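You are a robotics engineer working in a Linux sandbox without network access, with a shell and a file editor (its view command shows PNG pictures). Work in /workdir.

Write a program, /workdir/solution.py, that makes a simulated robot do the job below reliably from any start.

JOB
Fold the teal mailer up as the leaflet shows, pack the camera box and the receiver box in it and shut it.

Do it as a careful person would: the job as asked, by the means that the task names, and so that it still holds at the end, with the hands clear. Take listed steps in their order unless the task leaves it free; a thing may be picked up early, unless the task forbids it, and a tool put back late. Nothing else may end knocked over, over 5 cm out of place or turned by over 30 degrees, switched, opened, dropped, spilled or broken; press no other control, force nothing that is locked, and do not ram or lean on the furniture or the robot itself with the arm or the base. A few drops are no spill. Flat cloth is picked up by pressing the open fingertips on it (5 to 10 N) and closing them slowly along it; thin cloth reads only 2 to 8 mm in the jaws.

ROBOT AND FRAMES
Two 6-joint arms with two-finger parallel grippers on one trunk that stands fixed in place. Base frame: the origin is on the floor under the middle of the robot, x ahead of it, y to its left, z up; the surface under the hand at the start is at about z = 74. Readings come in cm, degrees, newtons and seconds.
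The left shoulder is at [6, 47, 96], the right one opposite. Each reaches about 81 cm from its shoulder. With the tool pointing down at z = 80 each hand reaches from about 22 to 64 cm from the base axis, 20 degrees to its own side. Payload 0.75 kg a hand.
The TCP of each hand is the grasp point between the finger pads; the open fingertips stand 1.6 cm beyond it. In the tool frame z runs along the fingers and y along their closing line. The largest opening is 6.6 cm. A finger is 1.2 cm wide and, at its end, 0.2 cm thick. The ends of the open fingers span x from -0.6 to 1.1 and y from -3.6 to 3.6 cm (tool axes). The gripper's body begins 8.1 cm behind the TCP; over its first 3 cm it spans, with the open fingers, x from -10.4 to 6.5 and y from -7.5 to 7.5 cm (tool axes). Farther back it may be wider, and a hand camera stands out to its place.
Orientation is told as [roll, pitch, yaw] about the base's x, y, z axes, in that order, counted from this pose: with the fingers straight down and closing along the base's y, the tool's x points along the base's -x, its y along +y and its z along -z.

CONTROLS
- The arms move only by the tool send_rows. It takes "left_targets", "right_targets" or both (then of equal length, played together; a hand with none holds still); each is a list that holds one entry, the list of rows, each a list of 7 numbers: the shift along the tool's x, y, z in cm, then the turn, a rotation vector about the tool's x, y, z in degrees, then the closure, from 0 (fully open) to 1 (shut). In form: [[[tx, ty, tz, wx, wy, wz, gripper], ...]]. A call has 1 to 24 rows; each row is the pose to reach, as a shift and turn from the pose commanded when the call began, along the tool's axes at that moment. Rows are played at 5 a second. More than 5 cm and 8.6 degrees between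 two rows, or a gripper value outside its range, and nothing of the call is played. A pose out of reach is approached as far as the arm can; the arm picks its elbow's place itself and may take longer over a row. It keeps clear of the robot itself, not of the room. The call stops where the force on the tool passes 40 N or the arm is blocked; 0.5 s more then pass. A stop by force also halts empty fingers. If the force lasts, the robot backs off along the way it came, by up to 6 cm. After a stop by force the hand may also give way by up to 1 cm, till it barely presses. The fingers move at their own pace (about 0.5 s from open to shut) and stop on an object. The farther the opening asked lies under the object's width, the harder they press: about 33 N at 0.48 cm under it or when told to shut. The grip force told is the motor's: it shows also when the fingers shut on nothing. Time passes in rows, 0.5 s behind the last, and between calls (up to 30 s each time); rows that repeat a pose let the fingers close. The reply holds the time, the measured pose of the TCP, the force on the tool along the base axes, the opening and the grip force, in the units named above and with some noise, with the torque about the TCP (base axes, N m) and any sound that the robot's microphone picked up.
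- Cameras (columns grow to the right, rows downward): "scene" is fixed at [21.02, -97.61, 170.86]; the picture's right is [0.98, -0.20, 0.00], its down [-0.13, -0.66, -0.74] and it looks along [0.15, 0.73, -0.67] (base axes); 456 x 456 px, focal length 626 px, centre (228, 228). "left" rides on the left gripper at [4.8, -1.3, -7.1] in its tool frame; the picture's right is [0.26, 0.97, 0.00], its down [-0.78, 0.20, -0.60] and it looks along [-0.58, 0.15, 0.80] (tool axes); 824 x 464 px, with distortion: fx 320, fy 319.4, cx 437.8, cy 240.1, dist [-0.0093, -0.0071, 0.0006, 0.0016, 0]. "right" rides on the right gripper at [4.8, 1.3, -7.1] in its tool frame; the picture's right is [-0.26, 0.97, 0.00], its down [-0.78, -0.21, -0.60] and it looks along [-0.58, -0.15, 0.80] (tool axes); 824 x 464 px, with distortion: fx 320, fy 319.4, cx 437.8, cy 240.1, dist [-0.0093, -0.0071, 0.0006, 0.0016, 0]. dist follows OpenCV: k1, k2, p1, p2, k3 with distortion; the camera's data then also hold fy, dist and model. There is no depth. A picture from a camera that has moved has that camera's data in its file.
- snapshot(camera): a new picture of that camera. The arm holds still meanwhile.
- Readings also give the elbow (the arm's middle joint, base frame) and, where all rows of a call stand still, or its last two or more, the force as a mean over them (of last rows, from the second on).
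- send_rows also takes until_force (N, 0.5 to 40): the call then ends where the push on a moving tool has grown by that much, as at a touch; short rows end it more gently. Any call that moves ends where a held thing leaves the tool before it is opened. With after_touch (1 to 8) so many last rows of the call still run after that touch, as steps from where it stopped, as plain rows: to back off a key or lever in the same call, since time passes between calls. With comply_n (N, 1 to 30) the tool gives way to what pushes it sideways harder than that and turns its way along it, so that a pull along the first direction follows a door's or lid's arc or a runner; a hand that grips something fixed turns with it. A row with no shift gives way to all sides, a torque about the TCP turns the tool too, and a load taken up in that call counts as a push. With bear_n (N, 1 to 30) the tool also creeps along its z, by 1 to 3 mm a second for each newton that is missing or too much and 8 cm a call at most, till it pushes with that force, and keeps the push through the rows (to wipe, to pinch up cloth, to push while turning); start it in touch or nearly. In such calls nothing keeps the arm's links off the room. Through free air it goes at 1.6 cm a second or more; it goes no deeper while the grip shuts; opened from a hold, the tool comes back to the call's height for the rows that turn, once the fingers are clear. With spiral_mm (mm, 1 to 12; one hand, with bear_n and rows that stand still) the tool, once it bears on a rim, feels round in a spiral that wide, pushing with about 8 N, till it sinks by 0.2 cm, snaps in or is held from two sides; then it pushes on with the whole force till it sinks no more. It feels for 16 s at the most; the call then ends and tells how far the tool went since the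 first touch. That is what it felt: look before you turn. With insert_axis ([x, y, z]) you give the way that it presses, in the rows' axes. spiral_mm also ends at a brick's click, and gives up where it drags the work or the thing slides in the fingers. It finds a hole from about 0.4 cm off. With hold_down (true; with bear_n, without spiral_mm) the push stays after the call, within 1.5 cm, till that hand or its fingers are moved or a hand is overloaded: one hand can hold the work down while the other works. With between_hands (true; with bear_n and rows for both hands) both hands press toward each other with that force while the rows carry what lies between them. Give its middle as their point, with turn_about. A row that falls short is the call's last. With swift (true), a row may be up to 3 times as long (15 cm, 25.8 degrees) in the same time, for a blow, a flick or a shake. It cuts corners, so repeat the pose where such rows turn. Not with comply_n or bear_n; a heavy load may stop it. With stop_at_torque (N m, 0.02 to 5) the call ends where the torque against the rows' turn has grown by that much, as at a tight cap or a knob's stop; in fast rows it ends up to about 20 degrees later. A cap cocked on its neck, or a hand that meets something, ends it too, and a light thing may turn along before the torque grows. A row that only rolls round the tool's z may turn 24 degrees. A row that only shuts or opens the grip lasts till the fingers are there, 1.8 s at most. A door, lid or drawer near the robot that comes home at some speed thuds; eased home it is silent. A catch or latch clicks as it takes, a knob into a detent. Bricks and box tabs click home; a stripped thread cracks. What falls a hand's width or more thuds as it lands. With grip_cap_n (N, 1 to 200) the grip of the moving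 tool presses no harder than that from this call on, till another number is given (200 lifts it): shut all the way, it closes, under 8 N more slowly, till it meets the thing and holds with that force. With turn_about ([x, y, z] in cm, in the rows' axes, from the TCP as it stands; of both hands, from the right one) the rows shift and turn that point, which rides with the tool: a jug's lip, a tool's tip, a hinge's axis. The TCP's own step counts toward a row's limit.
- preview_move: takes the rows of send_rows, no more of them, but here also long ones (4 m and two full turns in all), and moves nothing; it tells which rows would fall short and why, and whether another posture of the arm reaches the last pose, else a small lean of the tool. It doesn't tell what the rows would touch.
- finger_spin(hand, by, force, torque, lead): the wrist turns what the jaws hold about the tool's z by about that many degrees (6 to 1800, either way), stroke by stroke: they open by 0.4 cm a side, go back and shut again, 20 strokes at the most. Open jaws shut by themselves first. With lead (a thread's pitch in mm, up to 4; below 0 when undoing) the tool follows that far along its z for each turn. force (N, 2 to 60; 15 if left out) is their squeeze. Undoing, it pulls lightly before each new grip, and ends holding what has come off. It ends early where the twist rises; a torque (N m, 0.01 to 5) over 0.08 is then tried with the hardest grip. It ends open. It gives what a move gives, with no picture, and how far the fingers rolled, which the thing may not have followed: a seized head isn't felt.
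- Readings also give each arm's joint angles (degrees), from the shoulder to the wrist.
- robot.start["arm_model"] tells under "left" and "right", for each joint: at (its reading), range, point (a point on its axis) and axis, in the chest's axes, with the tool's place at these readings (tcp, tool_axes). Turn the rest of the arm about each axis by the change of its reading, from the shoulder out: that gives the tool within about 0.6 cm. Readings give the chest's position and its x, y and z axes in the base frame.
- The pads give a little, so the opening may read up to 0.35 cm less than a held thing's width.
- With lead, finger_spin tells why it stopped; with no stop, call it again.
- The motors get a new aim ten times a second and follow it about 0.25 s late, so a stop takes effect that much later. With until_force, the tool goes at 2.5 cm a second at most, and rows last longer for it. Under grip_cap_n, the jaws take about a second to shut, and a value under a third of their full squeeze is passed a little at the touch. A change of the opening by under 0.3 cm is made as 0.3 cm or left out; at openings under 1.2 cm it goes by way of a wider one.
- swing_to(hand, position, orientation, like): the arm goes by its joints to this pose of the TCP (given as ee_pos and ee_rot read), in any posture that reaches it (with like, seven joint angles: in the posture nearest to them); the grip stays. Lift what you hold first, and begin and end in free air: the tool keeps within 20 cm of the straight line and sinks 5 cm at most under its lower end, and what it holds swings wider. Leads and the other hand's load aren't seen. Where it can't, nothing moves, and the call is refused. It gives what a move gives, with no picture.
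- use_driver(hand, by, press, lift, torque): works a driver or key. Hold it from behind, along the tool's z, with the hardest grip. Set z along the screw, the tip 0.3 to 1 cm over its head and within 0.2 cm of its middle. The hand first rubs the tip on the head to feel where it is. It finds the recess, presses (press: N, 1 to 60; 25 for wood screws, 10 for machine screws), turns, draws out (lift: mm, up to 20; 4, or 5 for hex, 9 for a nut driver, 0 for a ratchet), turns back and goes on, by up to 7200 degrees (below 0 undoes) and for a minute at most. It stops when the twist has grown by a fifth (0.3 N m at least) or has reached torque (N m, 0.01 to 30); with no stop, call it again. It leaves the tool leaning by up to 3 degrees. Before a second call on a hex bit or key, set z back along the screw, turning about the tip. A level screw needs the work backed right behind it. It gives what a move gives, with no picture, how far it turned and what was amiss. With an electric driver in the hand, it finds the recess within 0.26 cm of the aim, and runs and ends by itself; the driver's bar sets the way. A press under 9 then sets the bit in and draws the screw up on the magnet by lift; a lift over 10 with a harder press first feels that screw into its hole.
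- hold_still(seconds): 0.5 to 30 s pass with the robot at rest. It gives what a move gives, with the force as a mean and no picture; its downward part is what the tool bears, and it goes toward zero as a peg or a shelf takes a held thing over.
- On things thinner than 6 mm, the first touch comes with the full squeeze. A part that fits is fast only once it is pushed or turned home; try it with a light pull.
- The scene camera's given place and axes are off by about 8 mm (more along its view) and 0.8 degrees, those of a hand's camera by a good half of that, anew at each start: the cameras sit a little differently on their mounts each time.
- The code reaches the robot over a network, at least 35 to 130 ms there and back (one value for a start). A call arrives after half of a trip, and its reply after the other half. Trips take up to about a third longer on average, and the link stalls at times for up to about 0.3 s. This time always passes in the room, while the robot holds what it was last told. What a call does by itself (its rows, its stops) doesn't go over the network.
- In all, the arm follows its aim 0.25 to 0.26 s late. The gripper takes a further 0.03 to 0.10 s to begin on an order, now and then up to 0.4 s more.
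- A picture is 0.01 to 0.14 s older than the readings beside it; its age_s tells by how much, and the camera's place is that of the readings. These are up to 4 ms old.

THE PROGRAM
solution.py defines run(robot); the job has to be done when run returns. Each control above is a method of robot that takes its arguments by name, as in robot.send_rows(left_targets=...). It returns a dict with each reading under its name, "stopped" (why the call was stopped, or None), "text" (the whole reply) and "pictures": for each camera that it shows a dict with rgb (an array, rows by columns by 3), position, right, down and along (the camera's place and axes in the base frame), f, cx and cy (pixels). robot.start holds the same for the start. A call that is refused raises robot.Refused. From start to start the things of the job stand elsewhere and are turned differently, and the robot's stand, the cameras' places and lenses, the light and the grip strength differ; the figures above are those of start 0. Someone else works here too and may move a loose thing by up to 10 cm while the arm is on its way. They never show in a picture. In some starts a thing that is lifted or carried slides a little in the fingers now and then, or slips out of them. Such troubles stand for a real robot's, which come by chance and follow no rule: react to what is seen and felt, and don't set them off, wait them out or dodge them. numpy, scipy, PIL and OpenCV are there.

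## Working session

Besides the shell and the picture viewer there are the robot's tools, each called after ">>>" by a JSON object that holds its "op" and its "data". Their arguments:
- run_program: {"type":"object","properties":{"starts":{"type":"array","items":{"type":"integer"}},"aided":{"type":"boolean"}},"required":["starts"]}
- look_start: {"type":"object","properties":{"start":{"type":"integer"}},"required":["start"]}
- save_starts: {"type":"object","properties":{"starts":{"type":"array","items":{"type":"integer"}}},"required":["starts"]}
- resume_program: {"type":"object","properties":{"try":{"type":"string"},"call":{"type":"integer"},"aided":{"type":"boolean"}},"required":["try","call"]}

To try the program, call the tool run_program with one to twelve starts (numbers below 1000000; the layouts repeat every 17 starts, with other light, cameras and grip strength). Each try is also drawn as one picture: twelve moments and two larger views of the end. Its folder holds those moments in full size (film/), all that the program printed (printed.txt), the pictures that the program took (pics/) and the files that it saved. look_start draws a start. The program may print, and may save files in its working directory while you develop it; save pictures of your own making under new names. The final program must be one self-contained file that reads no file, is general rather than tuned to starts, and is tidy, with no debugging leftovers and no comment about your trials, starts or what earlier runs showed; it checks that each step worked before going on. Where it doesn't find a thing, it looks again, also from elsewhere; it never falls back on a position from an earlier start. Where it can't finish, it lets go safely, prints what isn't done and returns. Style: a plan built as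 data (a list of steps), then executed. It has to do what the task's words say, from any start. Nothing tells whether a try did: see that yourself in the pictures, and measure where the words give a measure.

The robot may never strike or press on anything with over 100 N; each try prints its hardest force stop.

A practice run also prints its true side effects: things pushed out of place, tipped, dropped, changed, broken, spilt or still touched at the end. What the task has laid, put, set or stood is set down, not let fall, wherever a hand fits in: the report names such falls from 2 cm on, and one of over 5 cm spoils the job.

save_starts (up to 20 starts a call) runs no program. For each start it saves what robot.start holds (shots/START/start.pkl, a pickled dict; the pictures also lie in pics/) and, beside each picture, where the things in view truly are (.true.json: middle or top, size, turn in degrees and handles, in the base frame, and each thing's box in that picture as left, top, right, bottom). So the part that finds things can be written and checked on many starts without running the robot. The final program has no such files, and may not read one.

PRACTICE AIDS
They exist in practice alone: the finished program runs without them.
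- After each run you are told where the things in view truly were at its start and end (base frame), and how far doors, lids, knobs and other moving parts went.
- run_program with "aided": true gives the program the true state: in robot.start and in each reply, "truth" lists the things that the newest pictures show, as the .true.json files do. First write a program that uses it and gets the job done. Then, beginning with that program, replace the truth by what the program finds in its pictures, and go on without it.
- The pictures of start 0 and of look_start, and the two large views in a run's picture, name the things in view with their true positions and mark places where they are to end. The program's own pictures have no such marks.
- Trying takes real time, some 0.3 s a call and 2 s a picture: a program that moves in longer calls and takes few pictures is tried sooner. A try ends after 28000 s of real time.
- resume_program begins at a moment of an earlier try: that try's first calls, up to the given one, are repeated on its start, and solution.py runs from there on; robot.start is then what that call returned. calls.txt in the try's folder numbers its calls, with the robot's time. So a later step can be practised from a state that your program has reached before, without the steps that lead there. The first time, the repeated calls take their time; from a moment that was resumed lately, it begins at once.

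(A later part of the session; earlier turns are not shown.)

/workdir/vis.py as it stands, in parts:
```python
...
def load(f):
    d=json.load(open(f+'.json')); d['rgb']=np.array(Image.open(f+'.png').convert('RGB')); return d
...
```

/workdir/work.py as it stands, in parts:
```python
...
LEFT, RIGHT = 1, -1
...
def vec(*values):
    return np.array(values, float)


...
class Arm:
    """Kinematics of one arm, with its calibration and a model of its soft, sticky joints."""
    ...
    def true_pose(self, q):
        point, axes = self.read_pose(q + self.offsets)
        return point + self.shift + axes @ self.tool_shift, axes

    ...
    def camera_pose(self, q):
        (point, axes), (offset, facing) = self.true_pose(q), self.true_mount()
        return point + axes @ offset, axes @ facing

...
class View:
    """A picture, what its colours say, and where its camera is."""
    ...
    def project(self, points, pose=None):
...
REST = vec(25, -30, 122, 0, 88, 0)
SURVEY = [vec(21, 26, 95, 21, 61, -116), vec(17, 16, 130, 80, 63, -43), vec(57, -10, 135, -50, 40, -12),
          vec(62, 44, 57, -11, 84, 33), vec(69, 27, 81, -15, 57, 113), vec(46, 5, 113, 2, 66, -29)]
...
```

```bash
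cd /workdir && cat src/d_job.py src/e_fold.py harness.py solution.py o.sh build.py
```

```text
# ------------------------------------------------------------------------- moving and looking

REST = vec(25, -30, 122, 0, 88, 0)
SURVEY = [vec(21, 26, 95, 21, 61, -116), vec(17, 16, 130, 80, 63, -43), vec(57, -10, 135, -50, 40, -12),
          vec(62, 44, 57, -11, 84, 33), vec(69, 27, 81, -15, 57, 113), vec(46, 5, 113, 2, 66, -29)]


def goal(point, axes, opening=None, tip=TIP, push=(0, 0, 0)):
    return Goal(np.array(point, float), axes, opening, np.array(tip, float), np.array(push, float))


def lowest_tip(axes, y=0.0):
    """The end of the fingertip at `y` on the closing line that touches the table first."""
    return TIP + vec(-0.5 * np.clip(axes[2, 0] / 0.05, -1, 1), y, 0)


class Worker:
    """Moves and looks.  Goals are written for the left hand in the mailer frame, and are
    mirrored for the right hand."""

    def __init__(self, robot):
        self.robot, self.body = robot, Body(robot)
        self.arms = self.body.arms
        self.mailer = self.scene_error = None

    def placed(self, side, local):
        mirror, axes = np.diag([1.0, side, 1.0]), self.mailer.axes
        return Goal(self.mailer.to_base(mirror @ local.point), axes @ mirror @ local.axes @ mirror,
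                    local.opening, mirror @ local.tip, axes @ mirror @ local.push)

    def go(self, side, *goals, **options):
        self.body.move({self.arms[side]: [self.placed(side, g) for g in goals]}, **options)

    def tip_at(self, side, tip=TIP):
        mirror = vec(1, side, 1)
        return mirror * self.mailer.from_base(self.arms[side].at(mirror * tip))

    def approach(self, goals, above=6.0):
        """Bring each hand in `goals` through free air over its goal, and down to it exactly."""
        targets = {self.arms[side]: self.placed(side, local) for side, local in goals.items()}
        opening = next(iter(goals.values())).opening
        self.body.sweep({arm: arm.solve(g.point + above * EZ - g.axes @ g.tip, g.axes, REST)
                         for arm, g in targets.items()}, opening)
        self.body.move({arm: [g] for arm, g in targets.items()}, dwell=1)
        self.body.settle(*targets)

    def rise(self, *sides, by=(0, 0, 7), opening=None):
        """Ease off any push, then move the hands by a step in the mailer frame."""
        eased = {self.arms[side]: self.arms[side].aimed()._replace(push=np.zeros(3)) for side in sides}
        self.body.move({arm: [g, g._replace(point=g.point + self.mailer.axes @ (vec(1, arm.side, 1) * by),
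                                            opening=opening)] for arm, g in eased.items()})

    def rest(self, *sides):
        self.body.sweep({self.arms[side]: REST for side in sides or self.arms})

    def hand_view(self, side):
        arm = self.arms[side]
        return View(self.robot.snapshot(camera=arm.name)["pictures"][arm.name], arm)

    def scene_view(self):
        view = View(self.robot.snapshot(camera="scene")["pictures"]["scene"])
        if self.scene_error is not None:
            view.origin, view.axes = view.moved(self.scene_error)
        return view

    def survey(self):
        """Find the flat blank, and use it as the target to calibrate arms and cameras."""
        for arm in self.arms.values():
            self.body.anchor(arm)
        self.rest()
        self.mailer = Mailer(find_blank(self.scene_view())[0])
        shots = {}
        for side, arm in self.arms.items():
            shots[arm] = []
            for joints in SURVEY:
                self.body.sweep({arm: joints}, OPEN)
                self.robot.hold_still(seconds=0.5)
                view = self.hand_view(side)
                rough = Mailer(find_blank(view, self.mailer.place, 6, 10)[0])
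                shots[arm].append((view, locate_camera(view, rough)[1]))
            self.rest(side)
        error = calibrate(shots, self.mailer)
        self.scene_error = locate_camera(self.scene_view(), self.mailer)[0]
        return error


# ------------------------------------------------------------------------------------ folding

class Folder(Worker):

    def press(self, goals, force=14):
        """Pin the card to the table with the shut fingertips, at (x, y, axes) for each side."""
        down = {side: goal((x, y, CARD), axes, 0, lowest_tip(axes)) for side, (x, y, axes) in goals.items()}
        self.approach({side: g._replace(point=g.point + 1.2 * EZ) for side, g in down.items()})
        self.body.move({self.arms[side]: [self.placed(side, g), self.placed(side, g._replace(push=-force * EZ))]
                        for side, g in down.items()}, step=0.5)
        return down

    def peel(self, side, edge, outward, axes, depth, angle):
        """Start a flap that lies flat: plant one finger on its crease, squeeze its edge with the
        other finger and roll the hand over the planted one."""
        edge, outward = vec(*edge, CARD), vec(*outward, 0)
        inner, crease = -np.sign(axes[:, 1] @ outward), np.cross(outward, EZ)
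        wide = min(OPEN, depth + 0.5)
        heel = edge - (wide - 0.4) * outward

        def rolled(roll, width, opening, force, height=0.0):
            return goal(heel + height * EZ, turn(roll * crease) @ axes, opening,
                        lowest_tip(axes, inner * (width / 2 + 0.08)), -force * EZ)

        self.approach({side: rolled(-2.3, wide, wide, 0, 1.2)})
        self.go(side, rolled(-2.3, wide, wide, 0), rolled(-2.3, wide, wide, 15), step=0.5, dwell=1)
        self.go(side, rolled(-2.3, wide - 0.4, wide - 1.1, 15), dwell=3, grip_cap_n=8)
        self.go(side, rolled(angle, wide - 0.4, wide - 1.1, 15), swing=3, dwell=1)
        self.note("rolled", side)
        self.go(side, rolled(angle, wide - 0.4, OPEN, 0), dwell=1, grip_cap_n=200)
        self.rise(side)
        self.note("peeled", side)

    def slide(self, place, spot=(-2.5, 13.5), force=8):
        """Pin both outer walls and slide the blank to a new place."""
        def upright(side):
            reach = self.mailer.to_base((spot[0], side * spot[1], 0)) - self.arms[side].shoulder
            lean = np.degrees(np.arcsin(np.clip((np.hypot(*reach[:2]) - 53) / 20, 0, 0.7)))
            return tool(side * (bearing(reach) - self.mailer.place[2]), lean, side * bearing(reach) + 10)

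        self.press({side: (*spot, upright(side)) for side in self.arms}, force)
        start, paths = self.mailer.place.copy(), {side: [] for side in self.arms}
        way = np.array(place) - start
        for share in np.linspace(0, 1, 3 + int(max(np.hypot(*way[:2]) / 0.7, abs(way[2]) / 2.5))):
            self.mailer.place = start + share * way
            for side, path in paths.items():
                axes = upright(side)
                path.append(self.placed(side, goal((*spot, CARD), axes, 0, lowest_tip(axes), -force * EZ)))
        for path in paths.values():
            for k in range(1, len(path)):
                heading = path[k].point - path[k - 1].point
                path[k] = path[k]._replace(push=path[k].push + 0.6 * force * heading / (np.linalg.norm(heading) + 0.01))
        self.body.move({self.arms[side]: path for side, path in paths.items()}, dwell=1)
        self.note("slid", LEFT), self.note("slid", RIGHT)
        self.rise(LEFT, RIGHT)

    def hold(self, side, x, y, axes):
        self.press({side: (x, y, axes)})

    def start_back(self, side):
        """Hook the peeled wing and bring the back wall, with the lid, upright for a first time."""
        pad, pivot = TIP + vec(0, OPEN / 2, 0), vec(5.65, 0, CARD / 2)

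        def under(y, height, angle):
            return goal(pivot + ry(-angle) @ (vec(18.3, y, height) - pivot), tool(-90, 48, angle - 90), OPEN, pad)

        self.approach({side: under(14.8, 0.9, 0)})
        self.hold(-side, -2.5, 6, tool(-78, 25))
        self.go(side, under(14.4, 0.15, 0), under(13.0, 0.15, 0), step=0.5, dwell=1)
        self.note("in", side, pad)
        self.go(side, under(11.2, 0.3, 0), step=0.5, dwell=1)
        self.note("in", side, pad)
        for angles in (range(0, 31, 5), range(35, 61, 5), range(65, 91, 5)):
            self.go(side, *[under(11.0, 0.3, a) for a in angles], dwell=1)
            self.note("up", side, pad)
            self.mailer.folds["back"] = angles[-1]
        self.go(side, *[under(11.0, 0.3, a) for a in range(85, 39, -5)], under(17, 0.3, 40))
        self.note("out", side, pad)
        self.rise(-side)

    def note(self, *a):
        pass
import pickle,sys,os,time,warnings,traceback
warnings.simplefilter('ignore')
import work
from work import *
np.set_printoptions(precision=2,suppress=True,linewidth=200)
Top=[c for c in vars(work).values() if isinstance(c,type) and issubclass(c,Worker)][-1]
def out(*a):
    with open('out.txt','a') as f: print(*a,file=f)
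SH={'left outer wall':'Lo','left wall top':'Lt','left inner wall':'Li','right outer wall':'Ro','right wall top':'Rt','right inner wall':'Ri','left front ear':'LFe','right front ear':'RFe','left back ear':'LBe','right back ear':'RBe','front wall':'F','back wall':'B','lid':'Lid','tuck flap':'T','left lid wing':'Lw','right lid wing':'Rw'}
KEY={'F':'front','B':'back','Lid':'lid','T':'tuck'}
for p,s in (('L',1),('R',-1)): KEY.update({p+k:(n,s) for k,n in dict(o='outer',t='top',i='inner',Fe='front ear',Be='back ear',w='wing').items()})
SHORT={v:k for k,v in KEY.items()}
KNOWN={'stops so far','stopped','text','clock','chest position','chest axes','truth','pictures'}|{h+'_'+k for h in ('left','right') for k in ('ee_pos','ee_rot','force','mean force','torque','gripper_width','finger_force','joint angles','elbow')}
class Proxy:
    def __init__(s,r): s.r=r; s.start=r.start; s.Refused=r.Refused; s.n=0; s.A={}; s.m=None; s.things={}; s.fresh=set(); s.see(r.start); s.job=None
    def see(s,r):
        s.clock=r.get('clock',0); s.fresh=set()
        for t in r.get('truth',[]):
            if t['name']=='teal mailer': s.m=t
            elif 'now' in t: s.A[SH[t['name'][12:]]]=t['now']; s.fresh.add(SH[t['name'][12:]])
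            else: s.things[t['name']]=t
    def __getattr__(s,k):
        def f(**kw):
            r=getattr(s.r,k)(**kw); s.n+=1; s.see(r)
            if k!='preview_move':
              for kk,v in r.items():
                if kk not in KNOWN and 'allow a turn' not in kk and v: out('   NOTE',s.n,kk,':',str(v)[:100])
            if r.get('stopped'): out('   STOP',s.n,r['stopped'])
            if k=='send_rows' and s.job:
                with open('log.pkl','ab') as f: pickle.dump(dict(n=s.n,clock=s.clock,A=dict(s.A),m=s.m,arms={a.name:(a.aim,a.slack,a.trim,a.push,np.delete(r[a.name+'_joint angles'],2),r[a.name+'_force'],a.name+'_targets' in kw) for a in s.job.arms.values()}),f)
            return r
        return f
class Dev(Top):
    last={}
    def note(s,tag,side=None,tip=None):
        p=s.robot; t=''
        if side:
            a=s.arms[side]; r=s.body.reply; M=vec(1,side,1); tip=TIP if tip is None else tip
            t='%s tip%s e%s F%s w%.2f/%.0f'%(a.name[0],np.round(s.tip_at(side,tip),1),np.round(M*(s.mailer.axes.T@(a.at()-a.aimed().point)),1),np.round(M*(s.mailer.axes.T@r[a.name+'_force'])).astype(int),r[a.name+'_gripper_width'],r[a.name+'_finger_force'])
        now={k:round(v) for k,v in p.A.items()}
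        if p.m: now['M']=(*p.m['centre'],p.m['yaw']+90,p.m['tilt'])
        out(p.n,tag,t,' '.join('%s=%s'%(k,str(v).replace(' ','')) for k,v in now.items() if v!=s.last.get(k,0))); s.last=now
    def truth(s):
        """aided: take the mailer's state from the truth"""
        p=s.robot
        if p.m is None: return
        new=vec(*p.m['centre'][:2],p.m['yaw']+90)
        if not hasattr(s,'dtruth'): s.dtruth=s.mailer.place-new
        if np.abs((new+s.dtruth-s.mailer.place)/[1,1,5]).max()>.12: s.mailer.place=new+s.dtruth
        for k,v in p.A.items(): s.mailer.folds[KEY[k]]=v
    def mark(s,name):
        p=s.robot; s.robot=s.body.robot=None
        pickle.dump((s.__dict__,p.n,p.A,p.m,p.things),open('mark_%s.pkl'%name,'wb')); s.robot=s.body.robot=p
        out('MARK',name,'call',p.n,'t=%.0f'%p.clock,' '.join('%s=%.0f'%(k,p.A[k]) for k in SH.values() if abs(p.A.get(k,0))>=1.5))
def begin(robot,mark=None):
    p=Proxy(robot)
    if mark and (robot.start.get('clock',0)>1 or type(robot).__name__=='Fake'):
        run,name=mark.split(':'); j=Dev.__new__(Dev)
        j.__dict__,p.n,p.A,p.m,p.things=pickle.load(open('/workdir/runs/%s/mark_%s.pkl'%(run,name),'rb'))
        j.robot=j.body.robot=p; j.resumed=True
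    else: j=Dev(p); j.resumed=False
    p.job=j
    if type(robot).__name__=='Fake': robot.attach(j)
    return j
def guarded(f):
    def run(robot):
        try: f(robot)
        except Exception as e:
            if type(robot).__name__=='Fake': raise
            out('EXC',repr(e)[:300],[(x.name,x.lineno) for x in traceback.extract_tb(e.__traceback__)][1:])
    return run
def readlog(f):
    L=[]
    with open(f,'rb') as h:
        while True:
            try: L.append(pickle.load(h))
            except EOFError: return L
import sys; sys.path.insert(0,'/workdir')
from harness import *
@guarded
def run(robot):
    j=begin(robot,'027_start6:cal')
    j.slide((30,0,0)); j.truth(); j.note('slid'); j.rest()
    j.peel(LEFT,(18,13.55),(0,1),tool(0,25),5.38,28); j.truth(); j.mailer.folds['wing',1]=10; j.mark('wing')
    j.start_back(LEFT); j.mailer.folds['back']=45; j.truth(); j.rest()
    j.slide((36.5,0,0)); j.truth(); j.rest(); j.mark('B45')
    j.peel(LEFT,(-11.9,4.5),(-1,0),tool(-90,10),6.25,48); j.truth()
    j.peel(LEFT,(0,22.43),(0,1),tool(0),6.13,48); j.truth(); j.rest(LEFT)
    j.peel(RIGHT,(0,22.43),(0,1),tool(0),6.13,48); j.truth(); j.rest(RIGHT); j.mark('peeled')
#!/bin/bash
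d=$(ls -d /workdir/runs/* | tail -${2:-1} | head -1); echo $d; cat $d/out.txt | sed 's/\[ */[/g; s/  */ /g' | ${1:-cat}
import glob
src=''.join(open(f).read() for f in sorted(glob.glob('/workdir/src/*.py')))
open('/workdir/work.py','w').write(src)
```

```bash
cd /workdir && cat sim.py mont.py; ./o.sh; ls runs | tail -8; ls runs/028_start6 runs/028_start6/*/ | head -60; nproc; free -g
```

```text
"""offline check: python3 sim.py [x y a]  (runs solution.py with ideal arms; prints tight spots)"""
import sys,os,inspect
from harness import *
def seg(a,b): a,b=vec(*a),vec(*b); return list(np.linspace(a,b,2+int(np.linalg.norm(b-a)/.8)))
def handpts(w):
    P=[];N=[]
    def add(n,p): P.extend(p); N.extend([n]*len(p))
    for sy in (-1,1):
        for x0,x1 in ((-.28,-2.2),(.72,2.6)):
            for y0,y1 in ((w/2,w/2),(w/2+.2,w/2+3)):
                l=seg((x0,sy*y0,1.57),(x1,sy*y1,-6)); add('tip',l[:5]); add('finger',l[5:])
    for x in (-2,2):
        for z in (-6.7,-8.5): add('rail',seg((x,-7.5,z),(x,7.5,z)))
    for y in (-2.3,2.3):
        for z in (-9.5,-14): add('mount',seg((-3,y,z),(-10.4,y,z)))
        add('cam',seg((6.5,y,-7.2),(6.5,y,-10.5))+seg((3,y,-7.2),(6.5,y,-7.2)))
    for a in range(0,360,45): add('wrist',seg((4*cos(a),4*sin(a),-9),(4*cos(a),4*sin(a),-23)))
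    return np.array(P),np.array(N)
def paneldist(m,P):
    F=m.frames(); o={}
    for n,pa in PANELS.items():
        L=(P-F[n][1])@F[n][0]; V=np.array(pa.outline); E=np.roll(V,-1,0)-V; D=L[:,None,:2]-V
        t=np.clip((D*E).sum(2)/(E*E).sum(1),0,1); d=np.linalg.norm(D-t[...,None]*E,axis=2).min(1)
        c=((V[:,1]>L[:,1:2])!=((V+E)[:,1]>L[:,1:2]))&(D[...,0]<E[:,0]*D[...,1]/np.where(E[:,1]==0,1e-9,E[:,1]))
        o[n]=np.hypot(np.where(c.sum(1)%2,0,d),L[:,2]-.15)-.15
    return o
class Fake:
    fake=1
    class Refused(Exception): pass
    def __init__(s,place): s.start=pickle.load(open('/workdir/shots/6/start.pkl','rb')); s.place=place; s.calls=s.rows=0
    def hold_still(s,**k): return {}
    def attach(s,j):
        s.j=j; b=j.body; s.start.pop('truth',0); j.robot.m=None
        if j.mailer is None or len(sys.argv)>3: j.mailer=Mailer(s.place)
        def survey():
            j.rest()
            for side,a in j.arms.items():
                for q in SURVEY: b.sweep({a:q},OPEN)
                j.rest(side)
        j.survey=survey; b.anchor=lambda a:None; b.settle=lambda *a,**k:None; b.play=s.play
        j.truth=j.note=j.mark=j.look=j.photo=lambda *a,**k:None; j.fake=True
    def play(s,paths,**kw):
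        j=s.j; W={}; s.calls+=1
        def warn(k,v,sg=1):
            if k not in W or sg*v<sg*W[k]: W[k]=v
        for i in range(len(next(iter(paths.values())))):
            s.rows+=1
            for a,path in paths.items():
                q,a.opening,push=path[i]; h=a.name[0]; old=a.command
                if np.abs(q-a.aim).max()>20: warn(h+' jump',np.abs(q-a.aim).max(),-1)
                a.command=a.command_for(q,push); a.joints=q
                if np.linalg.norm(a.command[0]-old[0])>4.9 or np.linalg.norm(turn_vector(old[1].T@a.command[1]))>8.5: warn(h+' ROW',0)
                if abs(q[4])<13: warn(h+' q4',abs(q[4]))
                m=np.minimum(q-JOINT_RANGE[:,0],JOINT_RANGE[:,1]-q)
                if m.min()<6: warn(h+' lim%d'%m.argmin(),m.min())
                p,R=a.true_pose(q); d=np.linalg.norm(p-20*R[:,2]-a.shoulder)
                if d>57.8: warn(h+' far',d,-1)
                P,N=handpts(a.opening); P=P@R.T+p; body=(N!='tip')&(N!='finger')
                if P[body,2].min()<76.2: warn(h+' table',P[body,2].min()-74)
                dp=np.maximum(P[:,0]-17.5,P[:,2]-83.3).min()
                if dp<1.5: warn(h+' plate',dp)
                if P[:,0].max()>57: warn(h+' leaflet',P[:,0].max(),-1)
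                pts=a.chain(q)[0]; P=np.r_[P,[x+4*o for x in seg(pts[2],pts[3])[::3] for o in (EX,-EX,EY,-EY,-EZ)]]; N=np.r_[N,['forearm']*(len(P)-len(N))]
                for n,dd in paneldist(j.mailer,P).items():
                    dd=np.where(N=='tip',9,dd); k=dd.argmin()
                    if dd[k]<(.5 if N[k]=='finger' else 1.2): warn('%s %s-%s'%(h,N[k],SHORT.get(n,n)),dd[k])
            C=[]
            for a in j.arms.values():
                p,R=a.true_pose(a.aim); C.append(handpts(a.opening)[0][::2]@R.T+p)
            d=np.linalg.norm(C[0][:,None]-C[1],axis=2).min()
            if d<4: warn('hands',d)
        if W: print([f'{f.function}:{f.lineno}' for f in inspect.stack()[2:7] if 'work.py' in f.filename or 'solution' in f.filename][-3:],{k:round(float(v),1) for k,v in W.items()},*[np.round(a.aim).astype(int) for a in paths])
if __name__=='__main__':
    os.makedirs('/tmp/fk',exist_ok=True); os.chdir('/tmp/fk')
    for f in os.listdir('.'): os.remove(f)
    import solution
    F=Fake([float(x) for x in sys.argv[1:4]] or [33.6,1.6,-14]); solution.run(F); print('calls',F.calls,'rows',F.rows)
#!/usr/bin/env python3
"""mont.py out cols scale files... (file:x0,y0,x1,y1 crops)"""
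import sys
from PIL import Image, ImageDraw
out,cols,sc=sys.argv[1],int(sys.argv[2]),float(sys.argv[3])
ims=[]
for f in sys.argv[4:]:
    crop=None
    if ':' in f: f,c=f.split(':'); crop=tuple(map(int,c.split(',')))
    im=Image.open(f).convert('RGB')
    if crop: im=im.crop(crop)
    im=im.resize((int(im.width*sc),int(im.height*sc)),Image.LANCZOS)
    ImageDraw.Draw(im).text((3,3),f.split('/')[-1][:-4],fill=(255,0,0))
    ims.append(im)
w=max(i.width for i in ims); h=max(i.height for i in ims)
M=Image.new('RGB',(w*cols,h*((len(ims)+cols-1)//cols)))
for k,i in enumerate(ims): M.paste(i,(w*(k%cols),h*(k//cols)))
M.save('/workdir/pics/'+out+'.png')
/workdir/runs/028_start6
50 slid l tip[-2.4 12.9 0.4] e[0.1 -0.6 0.1] F[7 -1 6] w0.00/22 Rt=1 M=(31.2,0.0,74.2,-3.0,0)
50 slid r tip[-2.7 13.8 0.2] e[-0.2 0.3 -0.1] F[1 -6 7] w0.00/22 
51 slid M=(31.1,0.0,74.2,-3.0,0)
60 rolled l tip[18.4 10.5 1.6] e[-0.1 0. -0.2] F[-2 3 18] w4.79/0 M=(31.3,0.0,74.2,-3.0,0)
62 peeled l tip[18.6 10.8 8.4] e[0.1 0.3 -0.4] F[2 -2 -5] w6.61/0 M=(31.5,-0.2,74.2,-4.0,0)
MARK wing call 62 t=106 
74 in l tip[18.3 13.5 0.4] e[0. 0.5 0.2] F[-7 5 4] w6.61/0 M=(31.5,-0.1,74.1,-4.0,0)
75 in l tip[17.7 10.8 0.5] e[-0.6 -0.4 0.2] F[-8 3 3] w6.61/0 M=(31.6,-0.2,74.1,-4.0,0)
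76 up l tip[15.9 10.7 6.7] e[-0.7 -0.3 0.1] F[6 -3 -5] w6.61/0 
77 up l tip[11.2 10.9 11.1] e[-0.6 -0. -0.1] F[7 -3 -4] w6.61/0 Rt=0
78 up l tip[5. 11.1 12.9] e[-0.5 0.1 0.1] F[7 -2 -4] w6.61/0 
79 out l tip[14.9 16.8 8.6] e[-0.4 -0.2 0.2] F[7 -3 -5] w6.61/0 
88 slid l tip[-1.6 14. 0.4] e[0.9 0.5 0.1] F[-6 5 5] w0.00/22 Rt=1 M=(36.9,0.2,74.1,-1.0,0)
88 slid r tip[-2.3 13.7 0.2] e[0.2 0.2 -0.1] F[-8 2 8] w0.00/22 
MARK B45 call 90 t=157 
97 rolled l tip[-7.9 4.3 2.7] e[-0.1 0.2 -0. ] F[-8 5 26] w6.12/9 F=49 M=(36.8,0.2,74.1,-1.0,0)
99 peeled l tip[-7.4 4.4 9.6] e[0.3 0.4 -0.1] F[8 -9 -5] w6.61/0 F=20 M=(37.3,0.4,79.7,0.0,11)
 NOTE 106 stopped in row 4 (left hand) : the force on the tool passed its limit at 40 N (the readings are from after the stop); the commanded
 STOP 106 stopped in row 4 (left hand): the force on the tool passed its limit at 40 N (the readings are from after the stop); the commanded pose is now the measured one
EXC Trouble('a move was cut short: stopped in row 4 (left hand): the force on the tool passed its limit at 40 N (the readings are from after the stop); the commanded pose is now the measured one') [('run', 11), ('peel', 668), ('go', 587), ('move', 260), ('play', 236)]
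023_start2
023_start6
024_start13
024_start6
025_start6
026_start6
027_start6
028_start6
runs/028_start6:
calls.txt
film
film.png
log.pkl
mark_B45.pkl
mark_wing.pkl
out.txt
pics
printed.txt
solution.py

runs/028_start6/film/:
00_0s.png
01_15s.png
02_35s.png
03_49s.png
04_69s.png
05_78s.png
06_95s.png
07_106s.png
08_126s.png
09_144s.png
10_171s.png
11_187s.png

runs/028_start6/pics/:
054_scene.json
054_scene.png
2
               total        used        free      shared  buff/cache   available
Mem:               3           0           3           0           0           3
Swap:              0           0           0
```

View /workdir/start0/pics/000_scene.png

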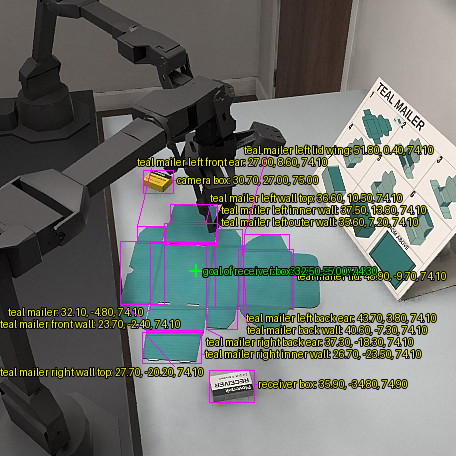

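```bash
cd /workdir && cat > t3.py <<'E'
from harness import *
st=pickle.load(open('shots/6/start.pkl','rb'))
a=Arm(LEFT,st)
for q in [REST,vec(40,-20,112,0,75,0),vec(45,-15,105,0,75,0),vec(45,-20,105,0,80,0),vec(50,-20,110,0,75,0)]+SURVEY:
    p,R=a.true_pose(q); c,C=a.camera_pose(q)
    t=(74-c[2])/C[2,2]
    v=View(st['pictures']['left']); v.origin,v.axes=c,C
    print(q,'tcp',p,'cam',c,'hits',c+t*C[:,2]); print('   ',np.round(v.project([(36,0,74),(24,0,74),(36,22,74),(36,-22,74),(42,0,97),(58,0,74)])).astype(int).tolist())
E
python3 t3.py; cat runs/028_start6/calls.txt | sed -n 88,106p | cut -c1-150; ls runs/027_start6/pics | head -30
```

```text
[ 25. -30. 122.   0.  88.   0.] tcp [ 24.29  38.48 103.94] cam [ 19.51  39.4  110.79] hits [46.42 34.52 74.  ]
    [[177, 215], [113, 129], [327, 189], [51, 238], [63, 402], [257, 318]]
[ 40. -20. 112.   0.  75.   0.] tcp [ 28.87  27.82 105.72] cam [ 23.41  30.85 111.33] hits [61.56 10.17 74.  ]
    [[291, 145], [216, 61], [435, 77], [194, 192], [254, 316], [379, 241]]
[ 45. -15. 105.   0.  75.   0.] tcp [ 29.48  23.53 107.22] cam [ 24.16  27.16 112.61] hits [64.17  0.4  74.  ]
    [[330, 124], [255, 40], [477, 36], [237, 181], [310, 292], [418, 221]]
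[ 45. -20. 105.   0.  80.   0.] tcp [ 27.52  25.49 109.55] cam [ 22.21  29.12 114.94] hits [64.62  0.75 74.  ]
    [[335, 132], [267, 57], [469, 54], [247, 184], [318, 285], [416, 221]]
[ 50. -20. 110.   0.  75.   0.] tcp [ 25.64  23.6  106.93] cam [ 20.66  27.69 112.33] hits [57.9  -2.23 74.  ]
    [[363, 154], [294, 87], [499, 66], [278, 209], [358, 315], [447, 236]]
[  21.   26.   95.   21.   61. -116.] tcp [44.98 25.33 85.9 ] cam [47.53 31.6  90.88] hits [38.64  9.3  74.  ]
    [[446, 287], [358, 302], [327, 142], [491, 342], [529, 566], [661, 250]]
[ 17.  16. 130.  80.  63. -43.] tcp [32.74 20.48 89.06] cam [29.1  26.31 93.9 ] hits [44.48  3.04 74.  ]
    [[450, 154], [499, 21], [653, 303], [376, 99], [159, 183], [393, 311]]
[ 57. -10. 135. -50.  40. -12.] tcp [32.28 24.63 93.83] cam [28.1  29.89 98.87] hits [49.06  2.58 74.  ]
    [[350, 299], [241, 355], [308, 107], [370, 386], [540, 434], [483, 230]]
[ 62.  44.  57. -11.  84.  33.] tcp [34.2   2.06 88.13] cam [28.68  2.35 94.46] hits [47.35  1.34 74.  ]
    [[371, 122], [254, -155], [707, 6], [67, 234], [509, 719], [451, 311]]
[ 69.  27.  81. -15.  57. 113.] tcp [28.99 -0.77 91.97] cam [23.97 -3.43 98.15] hits [43.98  7.75 74.  ]
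    [[455, 139], [612, 39], [573, 318], [253, -159], [171, 420], [316, 228]]
[ 46.   5. 113.   2.  66. -29.] tcp [28.94 22.33 91.35] cam [27.   26.35 98.46] hits [34.19 11.99 74.  ]
    [[396, 323], [292, 277], [524, 159], [329, 409], [428, 661], [549, 389]]
88 152.0 s send_rows
89 154.0 s send_rows
90 157.2 s send_rows
91 160.9 s send_rows
92 162.3 s send_rows
93 163.0 s send_rows
94 163.8 s send_rows
95 166.0 s send_rows
96 167.3 s send_rows
97 171.5 s send_rows
98 173.0 s send_rows
99 174.7 s send_rows
100 178.8 s send_rows
101 180.2 s send_rows
102 180.9 s send_rows
103 181.7 s send_rows
104 182.4 s send_rows
105 184.8 s send_rows
106 186.8 s send_rows
000_left.json
000_left.png
000_right.json
000_right.png
000_scene.json
000_scene.png
004_scene.json
004_scene.png
008_left.json
008_left.png
012_left.json
012_left.png
016_left.json
016_left.png
020_left.json
020_left.png
023_left.json
023_left.png
027_left.json
027_left.png
032_right.json
032_right.png
036_right.json
036_right.png
040_right.json
040_right.png
044_right.json
044_right.png
047_right.json
047_right.png
```

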